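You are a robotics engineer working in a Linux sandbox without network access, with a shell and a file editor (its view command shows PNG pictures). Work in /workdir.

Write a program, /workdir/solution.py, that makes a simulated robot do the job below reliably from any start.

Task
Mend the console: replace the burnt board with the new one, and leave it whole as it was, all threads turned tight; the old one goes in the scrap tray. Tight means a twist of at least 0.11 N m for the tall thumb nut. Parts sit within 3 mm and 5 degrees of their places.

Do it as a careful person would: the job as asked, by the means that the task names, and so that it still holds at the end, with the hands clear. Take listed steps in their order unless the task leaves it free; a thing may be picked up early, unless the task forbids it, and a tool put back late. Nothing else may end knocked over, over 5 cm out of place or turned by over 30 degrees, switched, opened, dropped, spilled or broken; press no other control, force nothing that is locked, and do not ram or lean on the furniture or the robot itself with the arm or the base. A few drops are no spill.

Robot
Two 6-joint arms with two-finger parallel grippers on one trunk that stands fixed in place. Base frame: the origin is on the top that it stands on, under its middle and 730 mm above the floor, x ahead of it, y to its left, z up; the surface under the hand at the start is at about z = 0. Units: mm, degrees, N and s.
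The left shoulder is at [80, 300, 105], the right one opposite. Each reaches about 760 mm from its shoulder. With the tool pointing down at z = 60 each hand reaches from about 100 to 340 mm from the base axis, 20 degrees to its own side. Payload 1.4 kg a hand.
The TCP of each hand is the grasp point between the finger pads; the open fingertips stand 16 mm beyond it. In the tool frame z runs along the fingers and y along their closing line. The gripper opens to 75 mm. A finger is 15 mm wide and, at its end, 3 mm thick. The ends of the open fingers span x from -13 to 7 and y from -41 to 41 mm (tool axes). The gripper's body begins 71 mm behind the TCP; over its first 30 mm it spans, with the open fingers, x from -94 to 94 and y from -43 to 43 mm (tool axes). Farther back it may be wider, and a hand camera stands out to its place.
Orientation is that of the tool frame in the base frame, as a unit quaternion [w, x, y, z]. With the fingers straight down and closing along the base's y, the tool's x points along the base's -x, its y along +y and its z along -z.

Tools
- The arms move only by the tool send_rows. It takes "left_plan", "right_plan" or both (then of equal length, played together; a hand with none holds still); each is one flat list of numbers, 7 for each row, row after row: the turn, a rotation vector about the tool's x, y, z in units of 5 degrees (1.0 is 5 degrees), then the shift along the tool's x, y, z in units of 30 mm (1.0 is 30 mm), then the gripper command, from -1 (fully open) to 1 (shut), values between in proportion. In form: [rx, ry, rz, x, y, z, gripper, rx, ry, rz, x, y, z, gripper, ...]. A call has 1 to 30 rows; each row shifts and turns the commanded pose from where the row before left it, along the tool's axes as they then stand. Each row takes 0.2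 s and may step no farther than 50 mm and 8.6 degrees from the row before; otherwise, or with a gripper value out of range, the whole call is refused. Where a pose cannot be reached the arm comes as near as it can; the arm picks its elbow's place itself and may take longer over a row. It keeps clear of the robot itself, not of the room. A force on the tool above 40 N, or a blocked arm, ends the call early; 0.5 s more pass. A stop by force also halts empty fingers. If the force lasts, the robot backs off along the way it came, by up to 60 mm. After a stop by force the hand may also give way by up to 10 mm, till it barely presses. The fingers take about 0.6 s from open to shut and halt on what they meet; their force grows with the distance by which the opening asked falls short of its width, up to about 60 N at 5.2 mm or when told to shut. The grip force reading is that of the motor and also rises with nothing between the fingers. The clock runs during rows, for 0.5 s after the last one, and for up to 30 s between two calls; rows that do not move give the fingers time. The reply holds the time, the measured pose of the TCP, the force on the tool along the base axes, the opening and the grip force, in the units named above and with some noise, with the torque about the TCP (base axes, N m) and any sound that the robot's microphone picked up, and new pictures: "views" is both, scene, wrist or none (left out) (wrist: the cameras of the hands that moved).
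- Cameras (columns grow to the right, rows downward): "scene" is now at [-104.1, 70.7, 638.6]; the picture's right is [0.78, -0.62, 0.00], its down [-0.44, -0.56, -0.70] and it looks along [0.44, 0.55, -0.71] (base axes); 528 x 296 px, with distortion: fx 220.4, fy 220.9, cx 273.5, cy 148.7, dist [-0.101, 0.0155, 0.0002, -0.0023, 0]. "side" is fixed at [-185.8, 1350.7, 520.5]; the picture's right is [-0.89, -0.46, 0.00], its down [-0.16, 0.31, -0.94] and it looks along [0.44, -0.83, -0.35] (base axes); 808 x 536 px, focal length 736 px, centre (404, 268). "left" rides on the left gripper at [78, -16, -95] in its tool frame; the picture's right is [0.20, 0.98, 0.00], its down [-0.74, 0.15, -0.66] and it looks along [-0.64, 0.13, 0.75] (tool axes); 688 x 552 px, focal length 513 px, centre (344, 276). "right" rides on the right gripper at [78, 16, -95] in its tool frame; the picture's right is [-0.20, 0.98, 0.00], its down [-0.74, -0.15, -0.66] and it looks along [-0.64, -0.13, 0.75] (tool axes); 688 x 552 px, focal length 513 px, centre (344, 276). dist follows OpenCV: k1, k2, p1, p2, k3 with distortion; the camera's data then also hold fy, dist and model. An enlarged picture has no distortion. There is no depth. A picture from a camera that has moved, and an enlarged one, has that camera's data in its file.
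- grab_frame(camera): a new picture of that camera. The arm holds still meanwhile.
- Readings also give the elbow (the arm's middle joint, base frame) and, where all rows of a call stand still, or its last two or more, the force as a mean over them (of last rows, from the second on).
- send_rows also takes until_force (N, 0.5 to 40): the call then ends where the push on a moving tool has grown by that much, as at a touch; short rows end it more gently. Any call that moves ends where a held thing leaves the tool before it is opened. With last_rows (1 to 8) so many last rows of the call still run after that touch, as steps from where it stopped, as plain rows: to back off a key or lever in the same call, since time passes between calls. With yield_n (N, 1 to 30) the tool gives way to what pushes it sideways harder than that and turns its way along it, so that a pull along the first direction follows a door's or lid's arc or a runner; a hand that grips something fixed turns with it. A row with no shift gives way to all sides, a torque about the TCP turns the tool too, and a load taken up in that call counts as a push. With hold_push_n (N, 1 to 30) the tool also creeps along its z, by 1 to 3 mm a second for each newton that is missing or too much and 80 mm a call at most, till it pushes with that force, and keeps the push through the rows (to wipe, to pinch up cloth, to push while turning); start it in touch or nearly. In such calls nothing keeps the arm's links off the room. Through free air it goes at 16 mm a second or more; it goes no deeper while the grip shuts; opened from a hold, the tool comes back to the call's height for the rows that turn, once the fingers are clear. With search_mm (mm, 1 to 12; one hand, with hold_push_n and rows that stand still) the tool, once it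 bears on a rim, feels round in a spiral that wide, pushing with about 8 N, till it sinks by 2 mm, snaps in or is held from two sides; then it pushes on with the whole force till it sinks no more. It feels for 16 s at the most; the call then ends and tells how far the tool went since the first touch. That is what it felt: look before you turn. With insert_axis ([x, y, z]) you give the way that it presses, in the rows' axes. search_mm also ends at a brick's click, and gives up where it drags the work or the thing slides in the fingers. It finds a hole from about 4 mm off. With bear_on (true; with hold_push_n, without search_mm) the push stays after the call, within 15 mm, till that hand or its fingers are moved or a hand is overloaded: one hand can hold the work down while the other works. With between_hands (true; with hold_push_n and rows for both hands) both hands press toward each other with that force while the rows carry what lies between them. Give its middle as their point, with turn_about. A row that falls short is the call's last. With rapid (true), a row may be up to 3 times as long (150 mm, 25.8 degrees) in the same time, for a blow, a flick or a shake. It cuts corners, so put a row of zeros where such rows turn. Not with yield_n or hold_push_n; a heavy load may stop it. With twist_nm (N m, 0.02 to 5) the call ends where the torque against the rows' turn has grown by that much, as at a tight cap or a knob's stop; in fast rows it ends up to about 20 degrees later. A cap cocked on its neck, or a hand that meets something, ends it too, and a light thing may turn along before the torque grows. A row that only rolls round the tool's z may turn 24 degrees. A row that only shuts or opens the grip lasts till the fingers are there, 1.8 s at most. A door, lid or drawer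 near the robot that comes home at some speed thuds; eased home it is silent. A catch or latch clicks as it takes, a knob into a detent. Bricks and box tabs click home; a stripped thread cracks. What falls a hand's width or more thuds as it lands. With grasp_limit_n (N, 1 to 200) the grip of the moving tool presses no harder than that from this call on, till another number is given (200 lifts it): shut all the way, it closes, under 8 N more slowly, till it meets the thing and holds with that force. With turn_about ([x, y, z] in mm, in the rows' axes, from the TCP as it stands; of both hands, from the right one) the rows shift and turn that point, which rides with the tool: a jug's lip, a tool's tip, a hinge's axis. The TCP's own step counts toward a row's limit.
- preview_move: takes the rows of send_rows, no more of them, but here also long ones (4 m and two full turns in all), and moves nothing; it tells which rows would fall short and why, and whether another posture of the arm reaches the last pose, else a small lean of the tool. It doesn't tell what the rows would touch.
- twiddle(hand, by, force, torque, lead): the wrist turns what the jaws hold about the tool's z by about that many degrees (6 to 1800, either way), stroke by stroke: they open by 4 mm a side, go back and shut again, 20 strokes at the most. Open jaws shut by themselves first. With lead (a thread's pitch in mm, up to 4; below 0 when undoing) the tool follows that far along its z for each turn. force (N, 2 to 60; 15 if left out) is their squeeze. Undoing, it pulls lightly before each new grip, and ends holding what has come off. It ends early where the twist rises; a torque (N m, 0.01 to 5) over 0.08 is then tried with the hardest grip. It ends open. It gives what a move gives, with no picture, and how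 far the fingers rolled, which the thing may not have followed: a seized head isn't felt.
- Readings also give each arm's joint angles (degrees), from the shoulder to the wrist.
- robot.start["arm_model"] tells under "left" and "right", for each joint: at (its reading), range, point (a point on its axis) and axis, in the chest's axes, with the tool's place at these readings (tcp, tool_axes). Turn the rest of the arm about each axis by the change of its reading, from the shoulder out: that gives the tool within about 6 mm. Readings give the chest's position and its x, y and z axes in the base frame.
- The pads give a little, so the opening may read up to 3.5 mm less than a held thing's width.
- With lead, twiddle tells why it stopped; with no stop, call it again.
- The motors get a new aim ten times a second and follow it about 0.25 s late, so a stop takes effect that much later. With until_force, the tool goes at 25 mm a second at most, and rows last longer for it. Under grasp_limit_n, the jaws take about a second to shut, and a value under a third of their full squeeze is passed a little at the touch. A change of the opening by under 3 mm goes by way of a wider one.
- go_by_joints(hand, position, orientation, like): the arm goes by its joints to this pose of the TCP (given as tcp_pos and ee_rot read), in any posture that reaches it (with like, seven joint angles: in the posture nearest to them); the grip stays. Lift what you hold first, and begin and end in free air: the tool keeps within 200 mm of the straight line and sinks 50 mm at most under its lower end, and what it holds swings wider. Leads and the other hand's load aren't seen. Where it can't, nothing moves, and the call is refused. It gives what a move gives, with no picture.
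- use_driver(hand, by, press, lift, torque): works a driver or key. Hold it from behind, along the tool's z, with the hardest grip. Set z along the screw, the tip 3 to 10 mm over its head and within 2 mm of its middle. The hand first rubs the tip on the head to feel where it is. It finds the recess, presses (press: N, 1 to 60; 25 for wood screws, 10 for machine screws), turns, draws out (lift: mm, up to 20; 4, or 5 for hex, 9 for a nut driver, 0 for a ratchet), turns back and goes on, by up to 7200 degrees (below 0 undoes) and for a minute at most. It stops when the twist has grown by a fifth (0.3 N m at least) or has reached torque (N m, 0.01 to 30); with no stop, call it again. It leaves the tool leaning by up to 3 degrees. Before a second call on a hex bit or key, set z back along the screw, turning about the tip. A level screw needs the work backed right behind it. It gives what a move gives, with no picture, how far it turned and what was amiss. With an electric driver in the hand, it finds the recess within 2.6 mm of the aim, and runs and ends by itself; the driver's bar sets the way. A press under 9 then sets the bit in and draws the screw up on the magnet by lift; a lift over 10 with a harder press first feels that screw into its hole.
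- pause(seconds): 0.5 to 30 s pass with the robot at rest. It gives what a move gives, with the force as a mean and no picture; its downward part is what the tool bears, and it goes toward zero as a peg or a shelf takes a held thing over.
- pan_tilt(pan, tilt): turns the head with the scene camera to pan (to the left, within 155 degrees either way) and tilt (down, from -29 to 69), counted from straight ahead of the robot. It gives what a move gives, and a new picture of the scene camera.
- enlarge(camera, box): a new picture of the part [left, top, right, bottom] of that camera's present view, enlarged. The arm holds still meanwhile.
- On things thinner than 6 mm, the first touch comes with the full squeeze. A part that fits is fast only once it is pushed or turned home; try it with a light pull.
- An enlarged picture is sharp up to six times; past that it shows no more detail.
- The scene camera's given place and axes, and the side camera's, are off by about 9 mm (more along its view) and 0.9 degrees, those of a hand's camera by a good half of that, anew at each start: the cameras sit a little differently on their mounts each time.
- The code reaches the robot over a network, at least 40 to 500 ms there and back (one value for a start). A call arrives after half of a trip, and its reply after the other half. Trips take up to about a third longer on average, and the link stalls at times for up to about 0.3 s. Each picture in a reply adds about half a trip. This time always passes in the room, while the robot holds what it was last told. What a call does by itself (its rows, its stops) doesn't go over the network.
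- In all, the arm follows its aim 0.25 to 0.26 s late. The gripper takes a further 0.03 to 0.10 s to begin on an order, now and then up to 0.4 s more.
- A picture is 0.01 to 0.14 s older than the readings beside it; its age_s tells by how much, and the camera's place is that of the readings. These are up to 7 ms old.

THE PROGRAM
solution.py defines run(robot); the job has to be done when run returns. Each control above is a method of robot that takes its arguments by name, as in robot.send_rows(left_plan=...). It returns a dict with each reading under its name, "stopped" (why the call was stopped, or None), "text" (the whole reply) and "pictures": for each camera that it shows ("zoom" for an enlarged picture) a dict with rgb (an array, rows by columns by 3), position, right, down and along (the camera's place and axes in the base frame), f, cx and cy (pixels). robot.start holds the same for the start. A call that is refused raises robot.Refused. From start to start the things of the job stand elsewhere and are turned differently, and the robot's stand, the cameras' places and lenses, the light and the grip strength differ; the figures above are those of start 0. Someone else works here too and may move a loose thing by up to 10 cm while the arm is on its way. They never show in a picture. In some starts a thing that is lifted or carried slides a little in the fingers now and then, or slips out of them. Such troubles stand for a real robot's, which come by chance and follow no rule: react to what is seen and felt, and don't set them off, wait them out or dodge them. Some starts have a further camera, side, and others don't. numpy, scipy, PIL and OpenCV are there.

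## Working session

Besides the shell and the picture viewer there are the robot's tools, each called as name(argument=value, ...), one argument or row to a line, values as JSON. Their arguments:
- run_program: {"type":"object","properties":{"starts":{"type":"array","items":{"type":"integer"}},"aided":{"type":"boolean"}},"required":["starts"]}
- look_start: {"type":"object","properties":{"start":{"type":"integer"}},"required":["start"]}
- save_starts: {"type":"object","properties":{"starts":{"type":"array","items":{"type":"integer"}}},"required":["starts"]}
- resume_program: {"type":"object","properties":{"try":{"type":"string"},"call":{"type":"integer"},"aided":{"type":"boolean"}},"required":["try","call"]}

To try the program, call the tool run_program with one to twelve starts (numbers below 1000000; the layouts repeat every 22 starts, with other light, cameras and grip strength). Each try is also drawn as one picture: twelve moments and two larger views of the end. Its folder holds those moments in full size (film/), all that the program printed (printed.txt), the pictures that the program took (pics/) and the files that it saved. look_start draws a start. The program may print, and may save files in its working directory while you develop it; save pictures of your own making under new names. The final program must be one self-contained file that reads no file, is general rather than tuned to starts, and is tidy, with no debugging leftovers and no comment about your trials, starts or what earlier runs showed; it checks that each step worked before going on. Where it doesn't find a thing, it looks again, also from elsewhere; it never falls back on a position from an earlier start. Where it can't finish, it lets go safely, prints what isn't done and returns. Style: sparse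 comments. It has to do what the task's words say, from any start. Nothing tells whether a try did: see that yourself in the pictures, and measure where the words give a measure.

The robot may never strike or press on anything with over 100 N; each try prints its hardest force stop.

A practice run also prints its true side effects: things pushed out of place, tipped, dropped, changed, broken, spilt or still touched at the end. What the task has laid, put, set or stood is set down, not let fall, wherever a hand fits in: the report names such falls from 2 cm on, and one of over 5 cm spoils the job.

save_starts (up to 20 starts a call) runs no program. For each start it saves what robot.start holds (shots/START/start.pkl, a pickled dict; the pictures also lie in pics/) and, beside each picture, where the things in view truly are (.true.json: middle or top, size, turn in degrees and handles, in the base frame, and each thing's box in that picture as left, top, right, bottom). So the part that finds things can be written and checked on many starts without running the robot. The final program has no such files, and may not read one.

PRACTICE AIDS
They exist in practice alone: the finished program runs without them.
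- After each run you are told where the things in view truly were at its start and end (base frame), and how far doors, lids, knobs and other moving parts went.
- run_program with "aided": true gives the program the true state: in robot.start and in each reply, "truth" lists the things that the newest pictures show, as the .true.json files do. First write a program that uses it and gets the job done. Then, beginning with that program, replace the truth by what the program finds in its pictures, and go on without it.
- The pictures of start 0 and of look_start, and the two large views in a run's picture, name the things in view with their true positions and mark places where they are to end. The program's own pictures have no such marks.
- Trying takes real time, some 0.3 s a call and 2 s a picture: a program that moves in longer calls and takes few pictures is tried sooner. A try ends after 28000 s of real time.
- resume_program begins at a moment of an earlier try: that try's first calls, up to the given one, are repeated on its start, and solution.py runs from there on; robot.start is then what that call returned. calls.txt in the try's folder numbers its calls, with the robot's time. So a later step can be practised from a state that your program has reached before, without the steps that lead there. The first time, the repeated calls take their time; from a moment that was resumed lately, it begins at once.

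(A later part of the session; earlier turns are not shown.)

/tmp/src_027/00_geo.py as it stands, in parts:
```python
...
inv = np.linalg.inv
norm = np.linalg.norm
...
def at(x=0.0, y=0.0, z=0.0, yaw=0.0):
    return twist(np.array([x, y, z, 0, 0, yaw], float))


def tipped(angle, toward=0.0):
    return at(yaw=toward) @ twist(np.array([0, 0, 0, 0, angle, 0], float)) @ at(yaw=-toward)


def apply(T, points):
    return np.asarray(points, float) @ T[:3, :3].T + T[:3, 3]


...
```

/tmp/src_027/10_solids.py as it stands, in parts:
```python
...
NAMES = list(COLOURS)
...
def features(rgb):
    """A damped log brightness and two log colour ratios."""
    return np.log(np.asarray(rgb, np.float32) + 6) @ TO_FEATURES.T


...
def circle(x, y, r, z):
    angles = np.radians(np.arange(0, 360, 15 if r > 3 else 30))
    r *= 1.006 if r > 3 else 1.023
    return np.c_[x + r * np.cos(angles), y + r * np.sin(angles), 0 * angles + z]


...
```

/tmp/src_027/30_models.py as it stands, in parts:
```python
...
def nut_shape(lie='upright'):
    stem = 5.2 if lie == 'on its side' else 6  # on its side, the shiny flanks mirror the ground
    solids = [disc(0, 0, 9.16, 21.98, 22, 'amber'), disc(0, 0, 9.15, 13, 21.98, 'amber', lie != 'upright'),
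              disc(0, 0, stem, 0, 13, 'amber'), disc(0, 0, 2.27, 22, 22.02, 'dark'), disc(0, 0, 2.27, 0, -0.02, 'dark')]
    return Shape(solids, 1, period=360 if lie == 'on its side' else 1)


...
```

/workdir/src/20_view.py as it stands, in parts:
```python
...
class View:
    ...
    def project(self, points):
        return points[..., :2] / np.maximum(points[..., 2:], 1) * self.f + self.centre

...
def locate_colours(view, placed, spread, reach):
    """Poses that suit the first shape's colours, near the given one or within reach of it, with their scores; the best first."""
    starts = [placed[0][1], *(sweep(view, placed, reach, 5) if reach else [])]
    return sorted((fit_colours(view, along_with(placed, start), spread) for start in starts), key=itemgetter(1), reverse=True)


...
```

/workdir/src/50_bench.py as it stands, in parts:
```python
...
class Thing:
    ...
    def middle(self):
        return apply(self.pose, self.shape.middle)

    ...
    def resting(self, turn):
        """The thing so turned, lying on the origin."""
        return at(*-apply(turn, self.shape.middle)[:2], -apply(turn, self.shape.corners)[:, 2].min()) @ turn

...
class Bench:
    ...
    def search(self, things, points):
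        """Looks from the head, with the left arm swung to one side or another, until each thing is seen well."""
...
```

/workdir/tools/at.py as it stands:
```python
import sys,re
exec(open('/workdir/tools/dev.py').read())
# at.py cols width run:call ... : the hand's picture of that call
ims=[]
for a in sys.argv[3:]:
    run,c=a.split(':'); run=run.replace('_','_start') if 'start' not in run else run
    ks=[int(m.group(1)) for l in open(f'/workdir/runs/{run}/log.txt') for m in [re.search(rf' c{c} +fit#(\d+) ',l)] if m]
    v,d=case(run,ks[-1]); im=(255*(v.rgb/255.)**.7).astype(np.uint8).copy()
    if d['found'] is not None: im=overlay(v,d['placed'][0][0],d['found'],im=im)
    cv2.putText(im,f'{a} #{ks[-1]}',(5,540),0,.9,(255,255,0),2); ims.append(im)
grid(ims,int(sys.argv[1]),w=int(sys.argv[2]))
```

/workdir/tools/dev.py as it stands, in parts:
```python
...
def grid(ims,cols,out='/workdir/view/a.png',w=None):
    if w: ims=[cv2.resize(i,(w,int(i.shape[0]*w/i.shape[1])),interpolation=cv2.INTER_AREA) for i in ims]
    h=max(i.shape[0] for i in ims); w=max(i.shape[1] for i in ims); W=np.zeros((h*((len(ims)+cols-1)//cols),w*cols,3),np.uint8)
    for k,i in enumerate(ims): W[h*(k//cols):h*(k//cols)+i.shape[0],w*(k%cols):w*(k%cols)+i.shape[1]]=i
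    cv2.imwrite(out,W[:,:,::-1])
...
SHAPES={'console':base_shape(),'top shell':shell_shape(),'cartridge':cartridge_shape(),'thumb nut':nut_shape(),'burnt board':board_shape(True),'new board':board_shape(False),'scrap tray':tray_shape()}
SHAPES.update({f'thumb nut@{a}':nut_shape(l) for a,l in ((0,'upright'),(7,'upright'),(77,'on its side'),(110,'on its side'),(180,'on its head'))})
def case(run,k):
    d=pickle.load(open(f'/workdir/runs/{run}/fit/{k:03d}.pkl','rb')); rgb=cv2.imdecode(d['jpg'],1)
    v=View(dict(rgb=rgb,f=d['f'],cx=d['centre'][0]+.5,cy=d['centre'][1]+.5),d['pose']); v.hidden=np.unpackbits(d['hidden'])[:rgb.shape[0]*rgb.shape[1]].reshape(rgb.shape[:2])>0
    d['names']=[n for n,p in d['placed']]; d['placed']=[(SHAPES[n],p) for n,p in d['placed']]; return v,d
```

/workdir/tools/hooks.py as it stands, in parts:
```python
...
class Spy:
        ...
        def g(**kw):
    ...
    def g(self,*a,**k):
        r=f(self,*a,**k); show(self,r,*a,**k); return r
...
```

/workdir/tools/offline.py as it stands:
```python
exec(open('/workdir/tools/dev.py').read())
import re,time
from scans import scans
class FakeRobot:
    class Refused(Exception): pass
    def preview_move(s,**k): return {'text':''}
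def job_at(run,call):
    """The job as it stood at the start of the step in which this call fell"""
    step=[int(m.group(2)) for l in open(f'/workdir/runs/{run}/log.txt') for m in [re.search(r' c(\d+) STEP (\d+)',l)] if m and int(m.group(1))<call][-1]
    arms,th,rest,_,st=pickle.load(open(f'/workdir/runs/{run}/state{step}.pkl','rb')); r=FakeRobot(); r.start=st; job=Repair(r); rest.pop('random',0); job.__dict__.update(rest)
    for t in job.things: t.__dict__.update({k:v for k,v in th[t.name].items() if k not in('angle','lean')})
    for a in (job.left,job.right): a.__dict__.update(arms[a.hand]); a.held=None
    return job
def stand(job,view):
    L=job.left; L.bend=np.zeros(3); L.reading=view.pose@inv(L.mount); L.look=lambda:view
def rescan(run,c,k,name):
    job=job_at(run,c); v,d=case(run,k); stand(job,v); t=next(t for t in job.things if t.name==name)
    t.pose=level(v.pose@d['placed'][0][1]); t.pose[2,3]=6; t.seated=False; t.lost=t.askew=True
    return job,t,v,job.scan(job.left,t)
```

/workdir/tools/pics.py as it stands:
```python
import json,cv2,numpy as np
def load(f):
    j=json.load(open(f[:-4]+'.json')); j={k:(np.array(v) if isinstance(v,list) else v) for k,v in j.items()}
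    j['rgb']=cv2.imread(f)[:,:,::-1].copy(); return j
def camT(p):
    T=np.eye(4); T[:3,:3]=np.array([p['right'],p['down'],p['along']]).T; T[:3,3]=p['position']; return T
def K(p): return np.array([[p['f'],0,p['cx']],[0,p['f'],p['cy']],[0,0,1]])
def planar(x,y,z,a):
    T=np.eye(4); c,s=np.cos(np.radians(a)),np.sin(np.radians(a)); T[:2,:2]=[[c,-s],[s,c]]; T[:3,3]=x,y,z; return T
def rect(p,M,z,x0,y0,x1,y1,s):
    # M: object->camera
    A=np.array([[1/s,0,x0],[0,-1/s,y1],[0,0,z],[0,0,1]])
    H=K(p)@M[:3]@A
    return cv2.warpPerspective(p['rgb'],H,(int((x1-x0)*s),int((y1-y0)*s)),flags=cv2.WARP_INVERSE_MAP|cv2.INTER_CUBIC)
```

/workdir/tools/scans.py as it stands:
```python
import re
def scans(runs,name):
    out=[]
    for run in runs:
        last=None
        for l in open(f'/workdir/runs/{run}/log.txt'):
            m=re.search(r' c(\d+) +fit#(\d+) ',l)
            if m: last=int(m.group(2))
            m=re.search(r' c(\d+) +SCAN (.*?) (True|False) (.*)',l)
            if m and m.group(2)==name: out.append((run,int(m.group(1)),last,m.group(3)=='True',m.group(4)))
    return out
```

View /workdir/view/a.png

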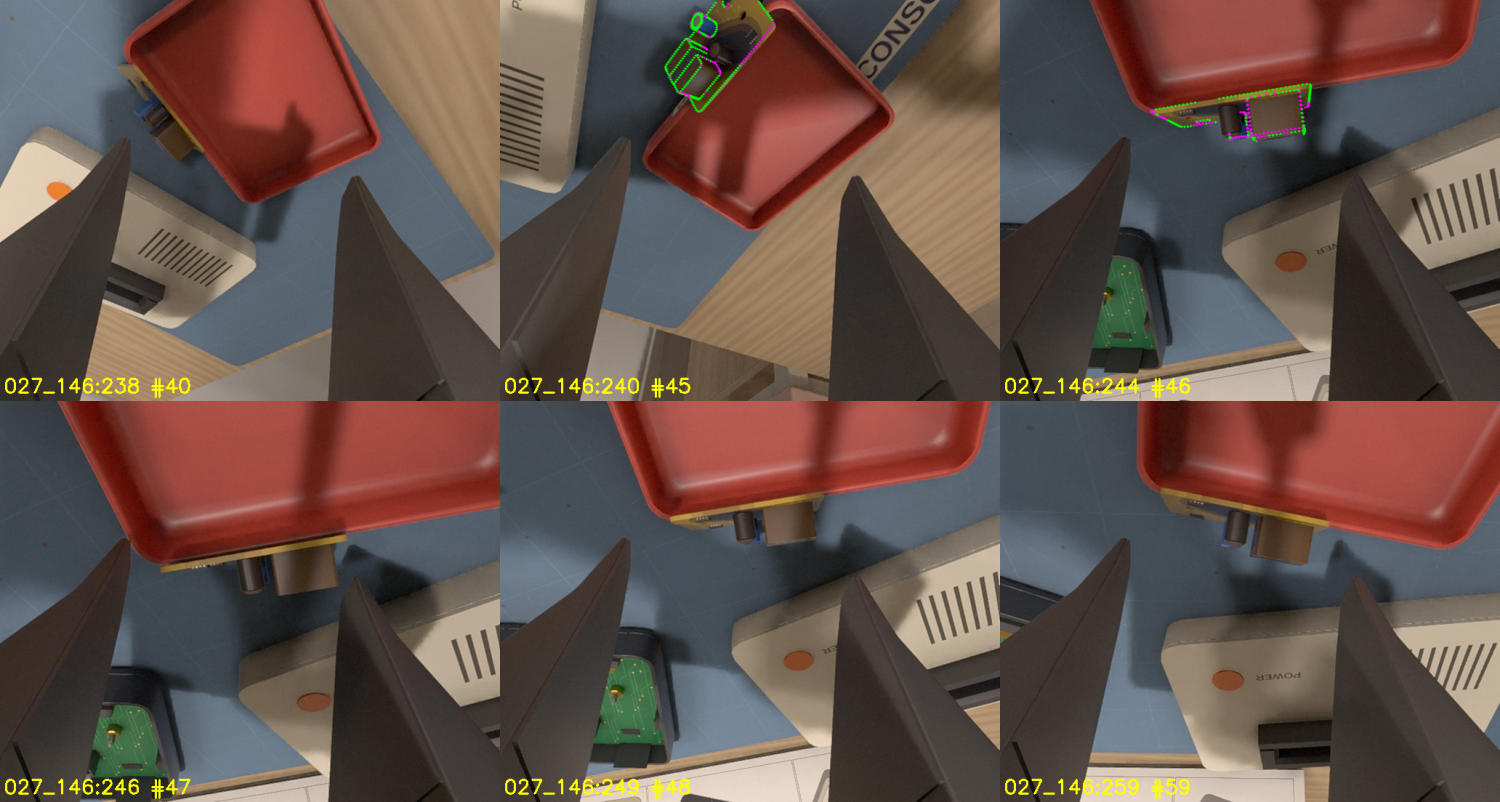

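```bash
cd /workdir; for s in 149 152 156; do echo == $s; grep -E "TROUBLE|INJECTED|SCAN|PINCH|PLACE|CLASP|STEP|see thumb" runs/027_start$s/log.txt | sed 's/array//g; s/  */ /g' | cut -c1-140 | awk '/INJECTED drop thumb/{f=1} f' | sed -n 1,$([ $s = 149 ] && echo 22 || echo 42)p; done
```

```text
== 149
 343.8 c181 INJECTED drop thumb nut 6 8
 347.7 c183 TROUBLE the thumb nut has slipped from the fingers ['unscrew', 'put_aside', 'set_down', 'travel', 'travel', 'go', 'spoilt', 'pla
 354.4 c187 see thumb nut [320.8 286.2 22.6 -12.7] tilt 81 1.5 bend [ 0.5 -2.9]
 354.4 c187 SCAN thumb nut True tilt 81 dir -12 [331.4 283.9 24.3]
 354.4 c187 STEP 3 undo the thumb nut
 354.4 c187 PINCH thumb nut (([332.5, 282.3, 33.7, -0.5, 21.5, -0.2]), 'w 19.7 theta 59 room -1.6', ([-0.5, -2. , 8.7]))
 361.6 c189 see thumb nut [320.8 286.2 22.6 -12.7] tilt 81 None bend [ 0.5 -2.9]
 364.1 c191 see thumb nut [329.3 282.7 11. -13.1] tilt 0 0.7 bend [ 0.5 -2.9]
 364.1 c191 SCAN thumb nut True tilt 0 dir 159 [329.3 282.7 22. ]
 369.4 c193 see thumb nut [327.6 282.5 12.3 -12.8] tilt 0 1.7 bend [ 0.5 -2.9]
 371.9 c195 see thumb nut [327.6 282.5 12.3 -12.8] tilt 0 None bend [ 0.5 -2.9]
 376.7 c198 see thumb nut [327.6 282.5 12.3 -12.8] tilt 0 None bend [ 0.5 -2.9]
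 380.3 c200 see thumb nut [329.2 281.6 12.4 -13.5] tilt 0 0.5 bend [ 0.5 -2.9]
 380.3 c200 SCAN thumb nut True tilt 0 dir -96 [329.2 281.6 23.4]
 385.0 c202 see thumb nut [327.7 282.5 13.2 -12.9] tilt 0 1.7 bend [ 0.5 -2.9]
 386.9 c204 see thumb nut [327.7 282.5 13.2 -12.9] tilt 0 None bend [ 0.5 -2.9]
 391.7 c207 see thumb nut [327.7 282.5 13.2 -12.9] tilt 0 None bend [ 0.5 -2.9]
 395.3 c209 see thumb nut [329.7 281.8 11.9 -13.3] tilt 0 0.6 bend [ 0.5 -2.9]
 395.3 c209 SCAN thumb nut True tilt 0 dir -130 [329.7 281.8 22.9]
 400.1 c211 see thumb nut [329.7 281.8 11.9 -13.3] tilt 0 None bend [ 0.5 -2.9]
 402.4 c213 see thumb nut [327.2 283.2 16.2 -13.5] tilt 0 2.5 bend [ 0.5 -2.9]
 402.4 c213 SCAN thumb nut True tilt 0 dir 58 [327.2 283.2 27.2]
== 152
 376.6 c191 INJECTED drop thumb nut 10 11
 382.2 c193 TROUBLE the thumb nut has slipped from the fingers ['unscrew', 'put_aside', 'set_down', 'travel', 'travel', 'go', 'spoilt', 'pla
 390.4 c197 see thumb nut [252.5 162.9 12.8 56.6] tilt 81 2.9 bend [1.3 0.7]
 390.4 c197 SCAN thumb nut True tilt 81 dir 85 [253.5 173.7 14.6]
 390.4 c197 STEP 3 undo the thumb nut
 390.4 c197 PINCH thumb nut (([256.4, 172.4, 24.6, -42.3, -0. , -0. ]), 'w 26.7 theta 81 room 0.9', ([ 0., -3., 10.]))
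 396.8 c199 see thumb nut [253.1 164. 6.2 55.4] tilt 82 2.1 bend [1.3 0.7]
 404.2 c205 see thumb nut [256.1 160.6 4.5 56.9] tilt 81 5.3 bend [1.3 0.7]
 416.7 c212 CLASP thumb nut False False 26.7
 416.7 c213 PINCH thumb nut (([257. , 175.2, 18.9, -94.9, 1.8, 21.4]), 'w 18.3 theta 59 room -4.6', ([-3.3, -0.2, 11.5]))
 423.9 c215 see thumb nut [ 252.2 195.3 2.7 -139.4] tilt 82 48.3 bend [1.3 0.7]
 423.9 c216 PINCH thumb nut (([250.2, 175.3, 18.9, -79.9, 5. , -28.2]), 'w 19.8 theta 54 room -3.6', ([-5.2, -1.4, 16.2]))
 431.6 c219 see thumb nut [263.9 178.7 3. 97.2] tilt 83 32.7 bend [1.3 0.7]
 431.6 c220 PINCH thumb nut (([251.2, 190.1, 17.5, -53.3, -12.8, 17.2]), 'w 19.0 theta 61 room -5.9', ([-3.5, 0.1, 13.9]))
 438.7 c222 see thumb nut [263.9 178.7 3. 97.2] tilt 83 None bend [1.3 0.7]
 442.4 c224 see thumb nut [327.4 235.9 12.2 97.4] tilt 0 0.1 bend [1.3 0.7]
 442.4 c224 SCAN thumb nut True tilt 0 dir -43 [327.4 235.9 23.2]
 447.4 c226 see thumb nut [327.4 235.9 12.2 97.4] tilt 0 None bend [1.3 0.7]
 449.9 c228 SCAN thumb nut False tilt 0 dir -43 [327.4 235.9 23.2]
 455.8 c230 SCAN thumb nut False tilt 0 dir -43 [327.4 235.9 23.2]
 464.2 c232 see thumb nut [332.2 290.7 25.7 -7.5] tilt 80 None bend [1. 1.]
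 464.2 c232 SCAN thumb nut False tilt 80 dir 1 [343. 290.8 27.6]
 489.1 c241 SCAN thumb nut False tilt 0 dir -0 [307.3 -85.5 17. ]
 495.5 c243 see thumb nut [ 290.9 -87.7 11.6 -109.3] tilt 78 None bend [1. 1.]
 495.5 c243 SCAN thumb nut False tilt 78 dir -103 [288.4 -98.2 13.8]
 503.9 c245 SCAN thumb nut False tilt 78 dir -103 [288.4 -98.2 13.8]
 530.1 c254 SCAN thumb nut False tilt 0 dir -0 [ 283.5 -108.1 17. ]
 537.0 c256 see thumb nut [ 258.3 -135.4 10.4 56.2] tilt 80 None bend [1. 1.]
 537.0 c256 SCAN thumb nut False tilt 80 dir 63 [ 263.2 -125.7 12.3]
 545.5 c258 see thumb nut [ 258.8 -125.7 19.8 -18.9] tilt 80 None bend [1. 1.]
 545.5 c258 SCAN thumb nut False tilt 80 dir -17 [ 269.1 -128.9 21.7]
 545.5 c258 TROUBLE the hand does not find the thumb nut ['unscrew', 'set_aside', 'grab', 'take', 'sighted', 'hunt']
 545.5 c258 STEP 3 undo the thumb nut
 545.5 c258 PINCH thumb nut (([ 268.8, -130.4, 30.9, 42.5, 0. , -0. ]), 'w 26.7 theta 80 room 8.9', ([ 0.8, -1.5, 11. ]))
 557.7 c261 see thumb nut [ 258.8 -125.7 19.8 -18.9] tilt 80 None bend [1. 1.]
 563.8 c263 see thumb nut [277.2 -74.2 25.2 -79.2] tilt 80 None bend [1. 1.]
 563.8 c263 SCAN thumb nut False tilt 80 dir -95 [276.3 -85. 27.1]
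 570.9 c265 SCAN thumb nut False tilt 80 dir -95 [276.3 -85. 27.1]
 579.3 c267 SCAN thumb nut False tilt 80 dir -95 [276.3 -85. 27.1]
 605.9 c276 see thumb nut [ 261.2 -111.6 10.3 -80.3] tilt 80 None bend [1. 1.]
 605.9 c276 SCAN thumb nut False tilt 80 dir -85 [ 262.1 -122.4 12.2]
 612.9 c278 see thumb nut [ 261. -111.2 10.7 -80.3] tilt 80 None bend [1. 1.]
== 156
 337.8 c185 INJECTED drop thumb nut 4 10
 341.4 c187 TROUBLE the thumb nut has slipped from the fingers ['unscrew', 'put_aside', 'set_down', 'travel', 'travel', 'go', 'spoilt', 'pla
 348.8 c191 SCAN thumb nut False tilt 0 dir 0 [356.1 282. 17. ]
 354.5 c193 SCAN thumb nut False tilt 0 dir 0 [356.1 282. 17. ]
 362.9 c195 SCAN thumb nut False tilt 0 dir 0 [356.1 282. 17. ]
 424.5 c234 SCAN thumb nut False tilt 0 dir 0 [456.4 493.1 17. ]
 429.9 c236 SCAN thumb nut False tilt 0 dir 0 [456.4 493.1 17. ]
 438.1 c238 SCAN thumb nut False tilt 0 dir 0 [456.4 493.1 17. ]
 496.2 c276 SCAN thumb nut False tilt 0 dir 0 [509. 268.6 17. ]
 502.0 c278 SCAN thumb nut False tilt 0 dir 0 [509. 268.6 17. ]
 510.4 c280 SCAN thumb nut False tilt 0 dir 0 [509. 268.6 17. ]
 510.4 c280 TROUBLE the hand does not find the thumb nut ['_run_code', '<module>', 'regroup', 'recover', 'hunt']
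 518.9 c284 SCAN thumb nut False tilt 0 dir 0 [509. 268.6 17. ]
 524.5 c286 SCAN thumb nut False tilt 0 dir 0 [509. 268.6 17. ]
 533.0 c288 see thumb nut [380.9 232.9 10.5 -80.1] tilt 81 2.4 bend [ 0.9 -2.3]
 533.0 c288 SCAN thumb nut True tilt 81 dir -57 [386.7 223.7 12.2]
 533.0 c288 STEP 3 undo the thumb nut
 533.0 c288 PINCH thumb nut (([389.6, 219.6, 26.9, -63.9, 9.4, -19.3]), 'w 18.9 theta 60 room -1.2', ([-5.2, 0.3, 13. ]))
 540.1 c290 see thumb nut [380.9 232.9 10.5 -80.1] tilt 81 None bend [ 0.9 -2.3]
 543.9 c292 SCAN thumb nut False tilt 81 dir -57 [386.7 223.7 12.2]
 549.5 c294 SCAN thumb nut False tilt 81 dir -57 [386.7 223.7 12.2]
 557.5 c296 SCAN thumb nut False tilt 81 dir -57 [386.7 223.7 12.2]
 580.9 c305 see thumb nut [ 303.5 25.6 22.1 -114.3] tilt 80 2.4 bend [ 0.9 -2.3]
 580.9 c305 SCAN thumb nut True tilt 80 dir -95 [302.6 14.8 24. ]
 580.9 c305 PINCH thumb nut (([ 302.5, 13.7, 33.3, -151.1, 0. , -0. ]), 'w 26.7 theta 80 room 7.9', ([ 0.9, -0. , 12. ]))
 588.9 c307 see thumb nut [327.6 0.6 25.2 -99.6] tilt 80 35.5 bend [ 0.9 -2.3]
 588.9 c307 PINCH thumb nut (([327.7, -11.4, 36.4, 35.3, 0. , 0. ]), 'w 26.7 theta 80 room 12.8', ([ 0.9, -0.1, 12.1]))
 599.2 c310 see thumb nut [291.6 7.8 24.2 -39.5] tilt 80 33.0 bend [ 0.9 -2.3]
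 599.2 c310 PINCH thumb nut (([ 303.8, 1.8, 36.6, -159.1, 20.1, 7.7]), 'w 26.7 theta 68 room 3.2', ([-1. , -0.9, 11.8]))
 610.5 c313 see thumb nut [291.6 7.8 24.2 -39.5] tilt 80 None bend [ 0.9 -2.3]
 616.2 c315 see thumb nut [ 305.3 24.5 21.3 -114.2] tilt 80 1.3 bend [ 0.9 -2.3]
 616.2 c315 SCAN thumb nut True tilt 80 dir -96 [304.2 13.7 23.2]
 616.2 c315 PINCH thumb nut (([ 306. , 13.7, 26.6, -109.6, -7.2, -20.2]), 'w 19.9 theta 59 room 3.8', ([4.9, 3. , 6.2]))
 623.2 c317 see thumb nut [ 310.3 26.1 20.9 -115.6] tilt 82 8.2 bend [ 0.9 -2.3]
 626.6 c320 see thumb nut [ 310.3 26.1 20.9 -115.6] tilt 82 None bend [ 0.9 -2.3]
 628.0 c321 PINCH thumb nut (([309.7, 12.2, 31.7, 42.1, -15.9, -14.4]), 'w 26.7 theta 70 room 8.3', ([ 0.1, 0.9, 11.7]))
 635.9 c323 see thumb nut [ 310.3 26.1 20.9 -115.6] tilt 82 None bend [ 0.9 -2.3]
 640.7 c325 SCAN thumb nut False tilt 82 dir -83 [311.6 15.3 22.5]
 646.4 c327 SCAN thumb nut False tilt 82 dir -83 [311.6 15.3 22.5]
 654.7 c329 see thumb nut [322.5 -3. 15.5 -85.9] tilt 80 None bend [ 0.9 -2.3]
 654.7 c329 SCAN thumb nut False tilt 80 dir -88 [322.8 -13.8 17.4]
 679.3 c338 SCAN thumb nut False tilt 0 dir -0 [287.1 -25.5 17. ]
```

```bash
cd /workdir; export OMP_NUM_THREADS=1; cat > tools/nutcrop.py <<'E'
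import sys,re
exec(open('/workdir/tools/dev.py').read())
# nutcrop.py cols run:call ... : whole picture, small, with a crop round the last fit or guess
ims=[]
for a in sys.argv[2:]:
    run,c=a.split(':'); run=run.replace('_','_start')
    ks=[int(m.group(1)) for l in open(f'/workdir/runs/{run}/log.txt') for m in [re.search(rf' c{c} +fit#(\d+) ',l)] if m]
    v,d=case(run,ks[-1]); im=(255*(v.rgb/255.)**.7).astype(np.uint8).copy(); S=d['placed'][0][0]; P=d['found'] if d['found'] is not None else d['placed'][0][1]
    u=v.project(apply(P,S.middle[None]))[0].astype(int).clip(110,[578,442]); z=cv2.resize(im[u[1]-110:u[1]+110,u[0]-110:u[0]+110],None,fx=1.7,fy=1.7,interpolation=cv2.INTER_CUBIC)
    for p in (v.project(apply(P,S.wire[::2]))-u+110.5)*1.7-.5: cv2.circle(z,tuple(p.round().astype(int).tolist()),0,(255,0,255) if d['found'] is None else (0,255,255),-1)
    cv2.putText(z,a,(5,365),0,.7,(255,255,0),2); ims.append(z)
grid(ims,int(sys.argv[1]))
E
python3 tools/nutcrop.py 4 027_149:187 027_149:189 027_149:193 027_149:195 027_152:197 027_152:199 027_152:205 027_152:215 027_152:219 027_152:222 027_152:224 027_152:232 027_156:288 027_156:290 027_156:305 027_156:307
```

```text
(no output)
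```

View /workdir/view/a.png

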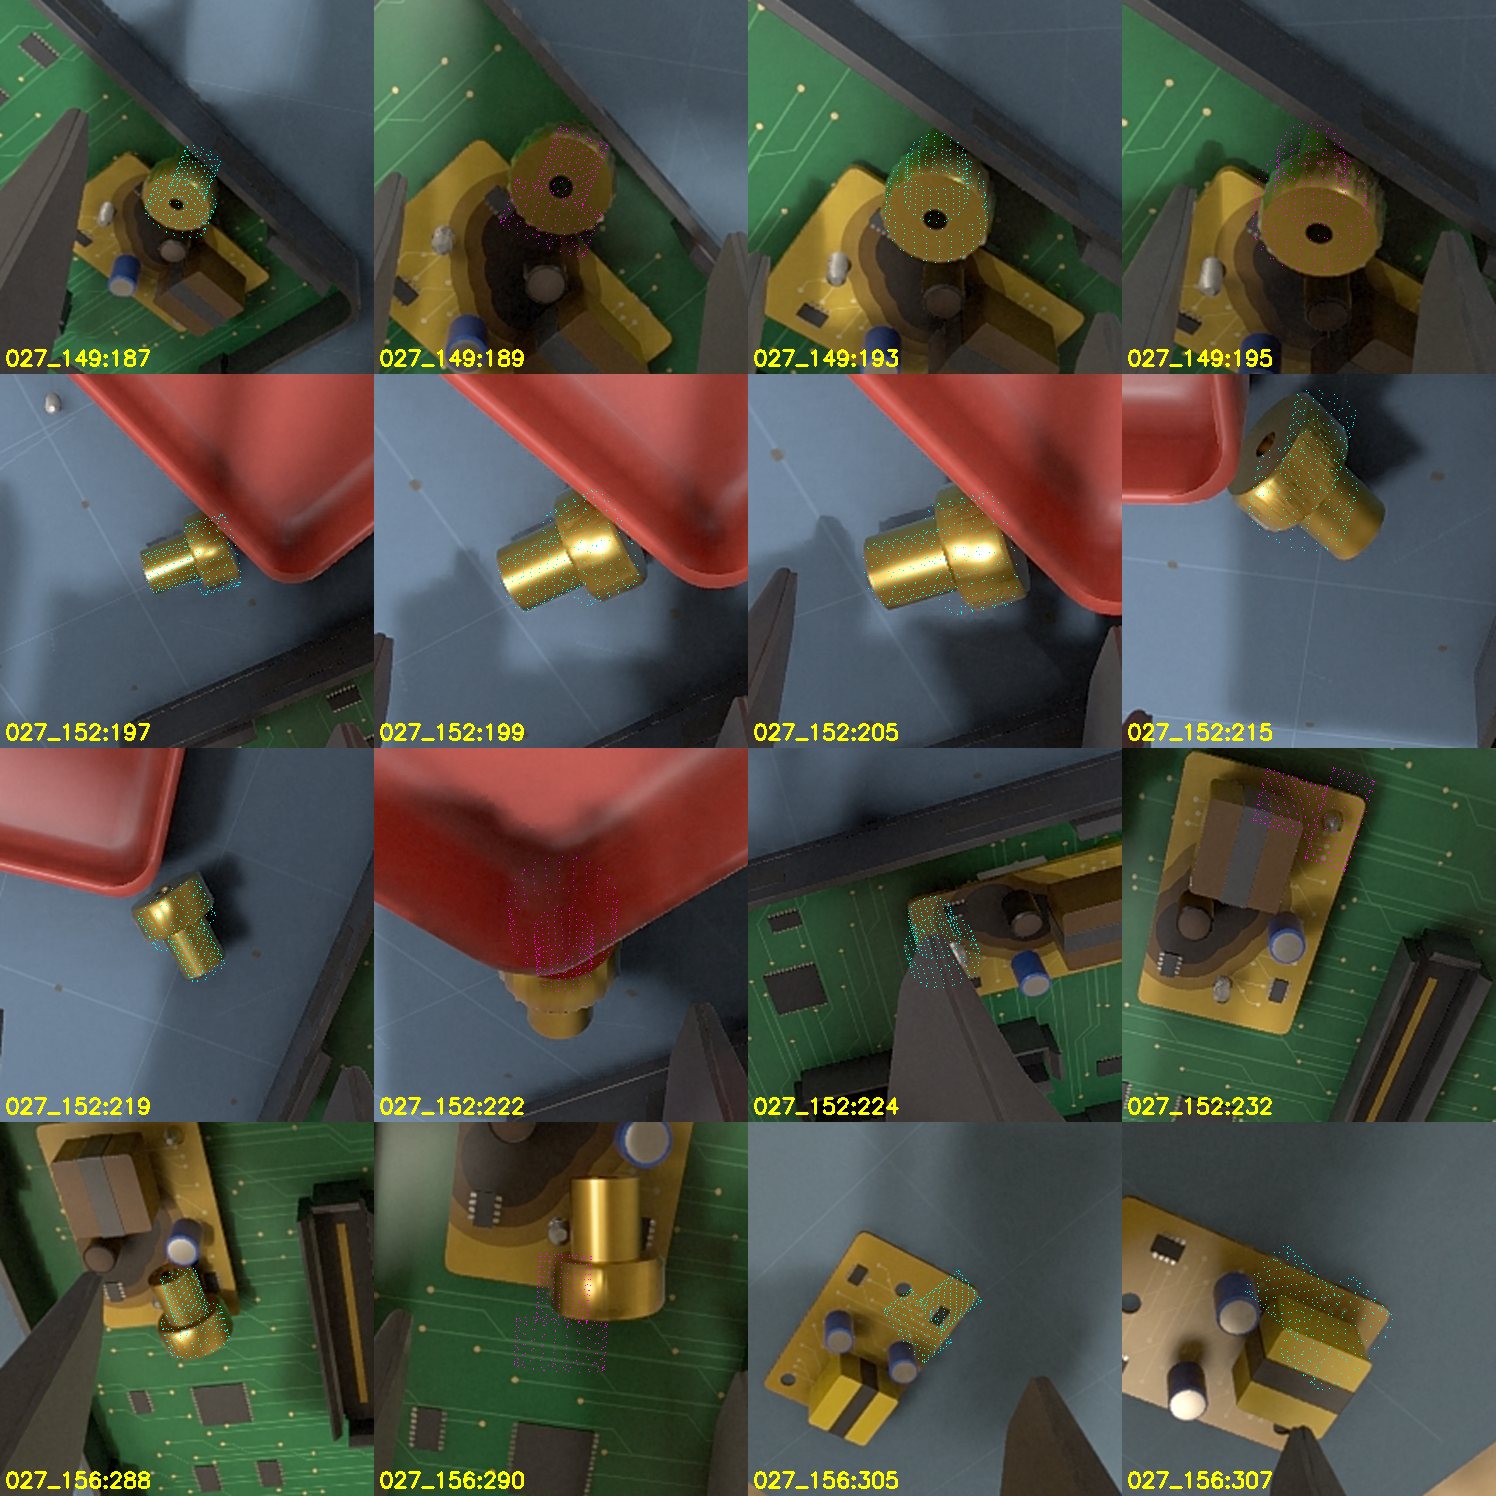

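```bash
cd /workdir; grep -E "TROUBLE|INJECTED|SCAN|PINCH|PLACE|CLASP|STEP|see thumb| ! " runs/027_start150/log.txt | sed 's/array//g; s/  */ /g' | cut -c1-190 | awk '/INJECTED drop thumb/{f=1} f' | sed -n 1,45p; echo; for s in 151; do grep -E "TROUBLE|INJECTED|SCAN|PINCH|PLACE|CLASP|STEP|see burnt|see scrap| ! " runs/027_start$s/log.txt | sed 's/array//g; s/  */ /g' | cut -c1-150 | awk '/INJECTED drop burnt/{f=1} /STEP 5/{f=0} f'; done
```

```text
 315.9 c180 INJECTED drop thumb nut 4 8
 319.3 c182 TROUBLE the thumb nut has slipped from the fingers ['unscrew', 'put_aside', 'set_down', 'travel', 'travel', 'go', 'spoilt', 'play']
 326.2 c186 see thumb nut [289.4 290.2 12.4 88.6] tilt 79 1.4 bend [-0. 1.]
 326.2 c186 SCAN thumb nut True tilt 79 dir 80 [291.3 300.8 14.5]
 326.2 c186 STEP 3 undo the thumb nut
 326.2 c187 PINCH thumb nut (([291.8, 301.4, 28.3, 83.9, 3.6, 34.3]), 'w 18.4 theta 42 room -1.1', ([-6.7, -0.6, 6.9]))
 335.9 c189 see thumb nut [282. 289.9 11.7 103. ] tilt 79 9.4 bend [-0. 1.]
 341.9 c194 see thumb nut [282.6 289.2 13.1 102.1] tilt 78 1.6 bend [-0. 1.]
 351.0 c201 CLASP thumb nut False False 18.4
 351.0 c202 PINCH thumb nut (([283.6, 306.7, 28.4, 104.9, -8.9, 33.3]), 'w 20.2 theta 44 room -0.6', ([-4.9, -1.4, 13.1]))
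 354.9 c204 see thumb nut [278.2 280.1 8.4 116.6] tilt 78 11.4 bend [-0. 1.]
 360.5 c210 see thumb nut [279.2 279. 5.6 116.7] tilt 78 1.4 bend [-0. 1.]
 366.3 c215 ! send_rows {'stopped': 'stopped in row 1 (left hand): the force on the tool passed its limit at 40 N (the readings are from after the stop); the commanded pose is now the measur
 367.6 c216 ! go_by_joints {'stops so far': '1, the hardest at 40 N'}
 367.6 c216 TROUBLE stopped in row 1 (left hand): the force on the tool passed its limit at 40 N (the readings are from after the stop); the commanded pose is now the measured one ['unscrew'
 367.6 c216 STEP 3 undo the thumb nut
 367.6 c217 ! preview_move {'left hand would fall short': "row 5, 6, 7, 8, 9 (row 5: the arm would meet the robot's body; short by 3.0 mm and 8.0 degrees; another posture of the arm reaches 
 367.6 c218 ! preview_move {'left hand would fall short': "row 5, 6, 7, 8, 9 (row 5: the arm would meet the robot's body; short by 8.0 mm and 19.0 degrees; another posture of the arm reaches
 367.6 c219 PINCH thumb nut (([276.9, 295.9, 20.8, 95.9, -2.9, 28.5]), 'w 18.6 theta 48 room -3.3', ([-3.9, 0.6, 13.2]))
 372.6 c220 ! send_rows {'stops so far': '1, the hardest at 40 N'}
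 372.6 c221 see thumb nut [278.7 279.6 12.3 132.1] tilt 80 0.8 bend [-0. 1.]
 374.9 c222 ! send_rows {'stops so far': '1, the hardest at 40 N'}
 375.8 c223 ! send_rows {'stops so far': '1, the hardest at 40 N'}
 376.8 c224 ! send_rows {'stops so far': '1, the hardest at 40 N'}
 377.7 c225 ! send_rows {'stops so far': '1, the hardest at 40 N'}
 378.8 c226 ! send_rows {'stops so far': '1, the hardest at 40 N'}
 378.8 c227 see thumb nut [279.3 279.9 11.2 131.3] tilt 79 0.6 bend [-0. 1.]
 380.6 c228 ! send_rows {'stops so far': '1, the hardest at 40 N'}
 381.6 c229 ! send_rows {'stops so far': '1, the hardest at 40 N'}
 382.5 c230 ! send_rows {'stops so far': '1, the hardest at 40 N'}
 383.5 c231 ! send_rows {'stops so far': '1, the hardest at 40 N'}
 386.0 c232 ! send_rows {'stopped': 'stopped in row 1 (left hand): the force on the tool passed its limit at 40 N (the readings are from after the stop); the commanded pose is now the measur
 386.8 c233 ! go_by_joints {'stops so far': '2, the hardest at 40 N'}
 386.8 c233 TROUBLE stopped in row 1 (left hand): the force on the tool passed its limit at 40 N (the readings are from after the stop); the commanded pose is now the measured one ['unscrew'
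 386.8 c233 STEP 3 undo the thumb nut
 386.8 c234 PINCH thumb nut (([276.6, 302.8, 29.2, 99.8, -5.9, 34. ]), 'w 18.1 theta 42 room -0.6', ([-6.7, 0.5, 18.6]))
 390.4 c235 ! send_rows {'stops so far': '2, the hardest at 40 N'}
 390.4 c236 see thumb nut [269. 260.7 13. 175.6] tilt 78 33.3 bend [-0. 1.]
 390.4 c236 PINCH thumb nut (([256.1, 268.2, 29.3, -43.1, -0. , -0. ]), 'w 19.6 theta 78 room 0.3', ([-3.1, 0.6, 15.9]))
 398.9 c237 ! send_rows {'stops so far': '2, the hardest at 40 N'}
 398.9 c238 see thumb nut [271.4 277. 13.9 -64.4] tilt 78 35.2 bend [-0. 1.]
 398.9 c239 PINCH thumb nut (([273. , 257. , 31.6, -88.8, 0.4, -21.5]), 'w 18.4 theta 56 room 1.8', ([-4.7, 0.8, 17.7]))
 404.5 c240 ! send_rows {'stops so far': '2, the hardest at 40 N'}
 404.5 c241 see thumb nut [276.4 258.5 14.8 175.8] tilt 78 31.4 bend [-0. 1.]
 404.5 c241 PINCH thumb nut (([262.4, 264.5, 30.6, -9.6, -0. , 0. ]), 'w 19.7 theta 78 room 1.6', ([-2.4, -0.1, 16.1]))

 392.9 c227 INJECTED drop burnt board 11 16
 397.8 c229 TROUBLE the burnt board has slipped from the fingers ['scrap', 'find', '<genexpr>', 'sighted', 'travel', 'travel', 'go', 'spoilt', 'play']
 403.1 c233 see scrap tray [330.3 490.4 6. -24.3] 10.0 bend [-0.1 -4.3]
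 403.1 c233 see burnt board [ 354.1 387. 6.4 -169. ] tilt 2 0.0 bend [-0.1 -4.3]
 403.1 c233 SCAN burnt board True tilt 2 dir -75 [354.2 386.7 14.2]
 403.1 c233 STEP 4 put the burnt board in the scrap tray
 405.4 c235 see scrap tray [330.3 485.4 6. -24.3] 5.0 bend [-0.1 -4.3]
 407.8 c237 see burnt board [ 354.4 387.2 7. -169.6] tilt 1 0.6 bend [-0.1 -4.3]
 409.5 c239 see burnt board [ 355.7 385.6 6. -169.6] tilt 1 2.1 bend [-0.1 -4.3]
 419.4 c246 CLASP burnt board False True 19.5
 420.5 c248 see burnt board [ 354.8 387.4 6.4 -169.1] tilt 1 2.1 bend [-0.1 -4.3]
 426.3 c254 see burnt board [ 354.8 388. 6.1 -169.3] tilt 1 0.6 bend [-0.1 -4.3]
 436.2 c261 CLASP burnt board False True 19.5
 437.2 c263 see burnt board [ 354.7 387.1 7.1 -169.1] tilt 1 0.9 bend [-0.1 -4.3]
 442.9 c269 see burnt board [ 356.5 385.7 6.2 -169.4] tilt 1 2.3 bend [-0.1 -4.3]
 453.0 c276 CLASP burnt board False True 19.5
 454.1 c278 see burnt board [ 355. 387.3 6.7 -169.3] tilt 1 2.2 bend [-0.1 -4.3]
 460.0 c284 see burnt board [ 354.4 386. 6.5 -169.5] tilt 1 1.5 bend [-0.1 -4.3]
 471.6 c293 see scrap tray [340.3 490.4 6. -30.3] 12.7 bend [-0.1 -4.3]
 474.2 c295 see scrap tray [340.3 490.4 6. -30.3] 0.0 bend [-0.1 -4.3]
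 490.0 c307 see burnt board [340.3 491. 9.5 149.9] 0.6 bend [-1.3 -3.6]
```

```bash
cd /workdir; export OMP_NUM_THREADS=1; awk '/ c(19[4-9]|20[01]|21[0-6]|22[7-9]|23[0-3]) /' runs/027_start150/log.txt | grep -E "mv|grip" | sed 's/  */ /g' | cut -c1-160; echo; awk '/ c(239|24[0-6]) /' runs/027_start151/log.txt | grep -E "mv|grip" | sed 's/  */ /g'| cut -c1-160; python3 tools/at.py 3 500 027_150:186 027_150:194 027_150:210 027_150:227 027_151:233 027_151:239
```

```text
 343.4 c195 mv go 4 [284. 300.5 40.7 93.4 0.8 35.2] err [-0.3 0.2 11.6 -1.9 0.6 1.5] F [-3.4 2.4 8.3] M 0.0 gap 38.1
 344.4 c196 mv settle 1 [283.7 300.3 40.2 93.2 1.1 35.3] err [-0.6 -0. 11.1 -2. 0.7 1.2] F [-1. 8.4 13.3] M -0.16 gap 38.1
 345.4 c197 mv settle 1 [283.7 299.9 39.9 93.3 1.2 35.2] err [-0.6 -0.4 10.8 -1.9 0.8 1.2] F [-0.4 10.9 14.4] M -0.24 gap 37.8
 346.3 c198 mv settle 1 [283.3 299.6 39.4 93.8 1.2 35.2] err [-1. -0.7 10.3 -1.9 1.1 1.5] F [ 0. 12.9 16.8] M -0.29 gap 37.8
 348.5 c199 grip (0, 30) 13.4 [280.6 289.3 38.2 93.5 1.9 36.6]
 349.6 c200 grip (np.float64(38.41635165913115),) 37.4 [273.2 288.3 38.9 96.3 3.7 36.6]
 351.0 c201 mv go 4 [271.2 285.6 59.3 95.1 5. 35.9] err [-2. -2.7 -9.6 0.9 0.4 -1.5] F [-0.9 0.1 -1.9] M 0.03 gap 38.4
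 362.4 c211 mv go 6 [275. 293.4 39.8 119.8 -16.3 33.7] err [-1.8 -2.9 18.8 -4.3 -0.6 1.3] F [-16.1 12.7 27.4] M 0.56 gap 39.4
 363.4 c212 mv settle 1 [274.4 292.9 38.6 120.4 -16.2 33.9] err [-2.4 -3.4 17.6 -4.7 -0.4 1.5] F [-16.1 13.5 28.3] M 0.63 gap 39.4
 364.4 c213 mv settle 1 [274.4 292.1 37.9 120.8 -16.2 34. ] err [-2.4 -4.2 16.9 -4.9 -0.2 1.7] F [-17.1 14.9 30.8] M 0.64 gap 39.4
 365.3 c214 mv settle 1 [273.4 291.3 37.2 121. -16.1 34.1] err [-3.4 -5. 16.2 -4.9 -0. 1.7] F [-19.3 16.7 30.9] M 0.71 gap 39.4
 367.6 c216 TROUBLE stopped in row 1 (left hand): the force on the tool passed its limit at 40 N (the readings are from after the stop); the commanded pose is n
 380.6 c228 mv go 5 [273. 295.2 41.3 100.7 -0.2 32.4] err [-4.7 -2.1 15.3 -2.9 1.6 1.9] F [-2.6 11.1 17.2] M -0.26 gap 39.0
 381.6 c229 mv settle 1 [272.7 295.1 40.8 100.9 -0. 32.3] err [-5. -2.2 14.8 -2.7 1.8 2. ] F [-2.7 11.9 19.9] M -0.34 gap 39.0
 382.5 c230 mv settle 1 [272.2 294.7 40.3 100.6 0.1 32.4] err [-5.5 -2.6 14.3 -2.8 1.8 1.7] F [-2.3 14.9 23.7] M -0.34 gap 39.0
 383.5 c231 mv settle 1 [271.4 294.4 40.1 100.5 0.3 32.4] err [-6.3 -2.9 14.1 -2.8 1.9 1.5] F [-3.7 14.4 23.3] M -0.32 gap 39.0
 386.8 c233 TROUBLE stopped in row 1 (left hand): the force on the tool passed its limit at 40 N (the readings are from after the stop); the commanded pose is n

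 411.5 c240 mv go 5 [369.9 393.4 43.3 10.4 -0.3 -1.9] err [-0.9 1.4 16.7 0.6 -0.5 -0.1] F [ 1.6 -0.8 14.7] M -0.03 gap 39.6
 412.5 c241 mv settle 1 [369.9 393.4 43.2 10.4 -0.3 -2. ] err [-0.9 1.4 16.6 0.8 -0.5 -0.1] F [ 1.2 -1.1 16. ] M -0.02 gap 39.6
 413.5 c242 mv settle 1 [369.8 393.5 43. 10.5 -0.3 -2. ] err [-1. 1.5 16.4 0.8 -0.5 0. ] F [ 0.8 -0.8 18.6] M -0.01 gap 39.6
 414.6 c243 mv settle 1 [369.6 393.3 42.9 10.4 -0.3 -2. ] err [-1.2 1.3 16.3 0.8 -0.5 -0.1] F [ 2.3 -0.2 22.4] M 0.01 gap 39.6
 416.8 c244 grip (0, 40) 0.0 [366.9 407.8 43.1 9.5 0.1 -5.5]
 418.0 c245 grip (39.5,) 40.0 [368.9 392.2 42.9 9.4 -0.2 -2.2]
 419.4 c246 mv go 4 [368.8 390.6 61.9 9.5 0.4 -1.2] err [ -0.1 -1.6 -11. -1. 0.6 0.2] F [-0.1 -0.9 -1.4] M -0.01 gap 40.0
```

View /workdir/view/a.png

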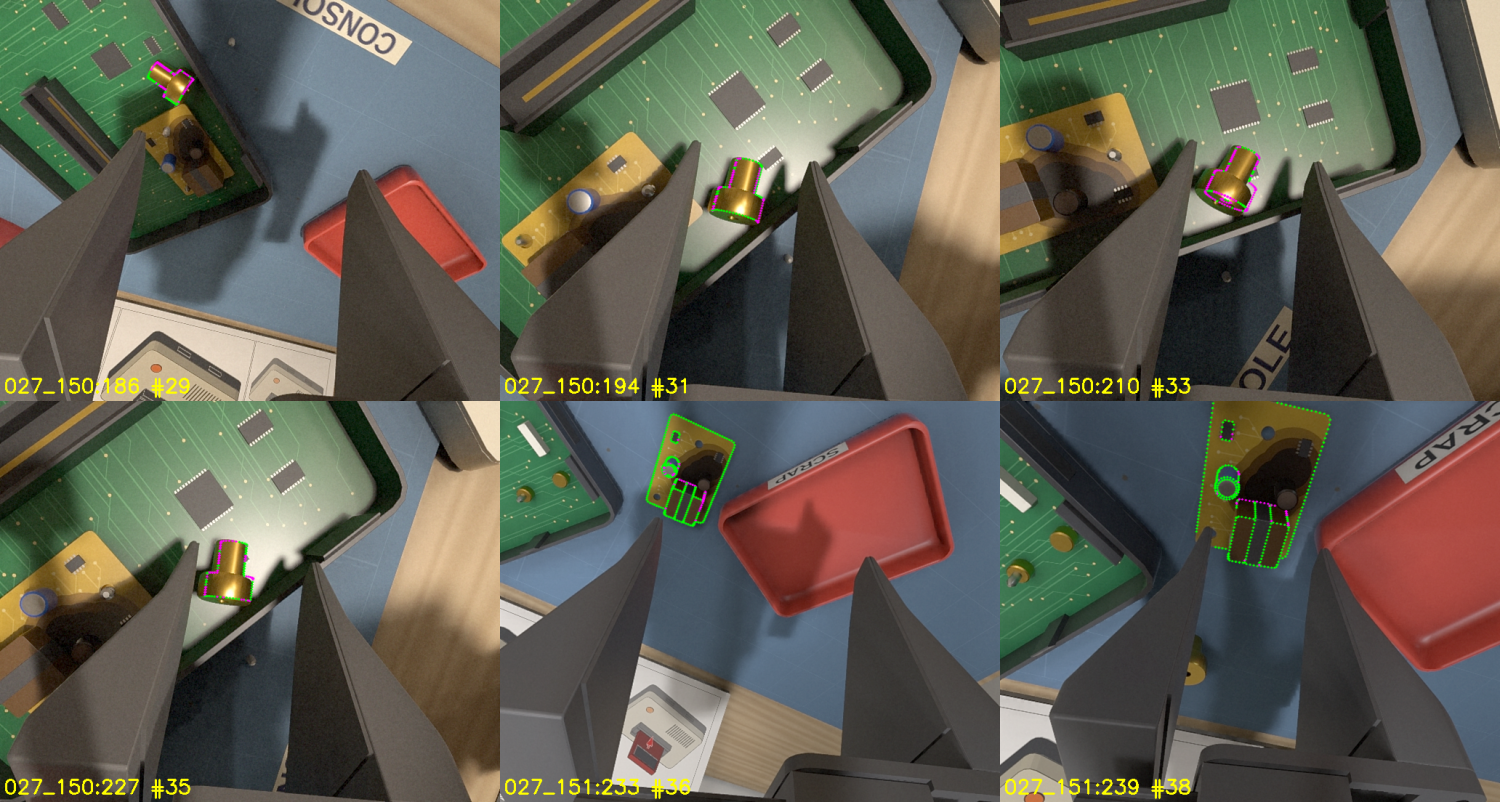

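```bash
cd /workdir; export OMP_NUM_THREADS=1; cat > /tmp/t9.py <<'E'
exec(open('/workdir/tools/offline.py').read())
runs=sorted(os.path.basename(r) for r in glob.glob('/workdir/runs/02[67]_start*')); S=scans(runs,'thumb nut')
part=int(sys.argv[1]); out=[]
sel=[s for r in runs for s in [s for s in S if s[0]==r][:(9 if r[-3:] in('156','152') else 3)]][part::2]
for run,c,k,ok,txt in sel:
    job=job_at(run,c); v,d=case(run,k); t=job.nut; g=v.pose@d['placed'][0][1]; N=nut_shape('on its side')
    g0=at(*g[:2,3],12)@t.resting(tipped(80,0))
    for pose,score in locate_colours(v,[(N,inv(v.pose)@g0)],np.array([4,5,5,8,1.5,.1]),150):
        if score<.7: continue
        u=v.project(apply(pose,N.middle[None]))[0].astype(int)
        if any(o[:2]==(run,c) and norm(o[3]-u)<15 for o in out): continue
        m=np.zeros(v.hidden.shape,np.uint8)
        for s in N.solids: cv2.fillConvexPoly(m,cv2.convexHull(v.project(apply(pose,s.corners)).astype(np.int32)),1)
        m=(cv2.erode(m,np.ones((5,5)))>0)&~v.hidden&(v.likeness[NAMES.index('amber')].reshape(m.shape)>.5)
        b=v.features[...,0][m]/.45
        if len(b)<30: continue
        im=cv2.copyMakeBorder((255*(v.rgb/255.)**.7).astype(np.uint8),50,50,50,50,0); uu=u.clip(0,[687,551])
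        out.append((run,c,score,u,np.percentile(b,97)-np.percentile(b,30),im[uu[1]:uu[1]+100,uu[0]:uu[0]+100].copy()))
pickle.dump(out,open(f'/tmp/t9_{part}.pkl','wb'))
E
(timeout 570 python3 /tmp/t9.py 0 & timeout 570 python3 /tmp/t9.py 1; wait); cat > /tmp/t9b.py <<'E'
exec(open('/workdir/tools/dev.py').read())
O=sorted(pickle.load(open('/tmp/t9_0.pkl','rb'))+pickle.load(open('/tmp/t9_1.pkl','rb')),key=lambda o:o[4]); ims=[]
for run,c,s,u,sd,im in O:
    im=im.copy(); cv2.putText(im,f'{sd:.2f} {s*100:.0f}',(1,12),0,.45,(255,255,255),1); cv2.putText(im,f'{run[-3:]}:{c}',(1,97),0,.4,(255,255,255),1); ims.append(im)
print(len(ims)); grid(ims,15)
E
python3 /tmp/t9b.py
```

```text
166
```

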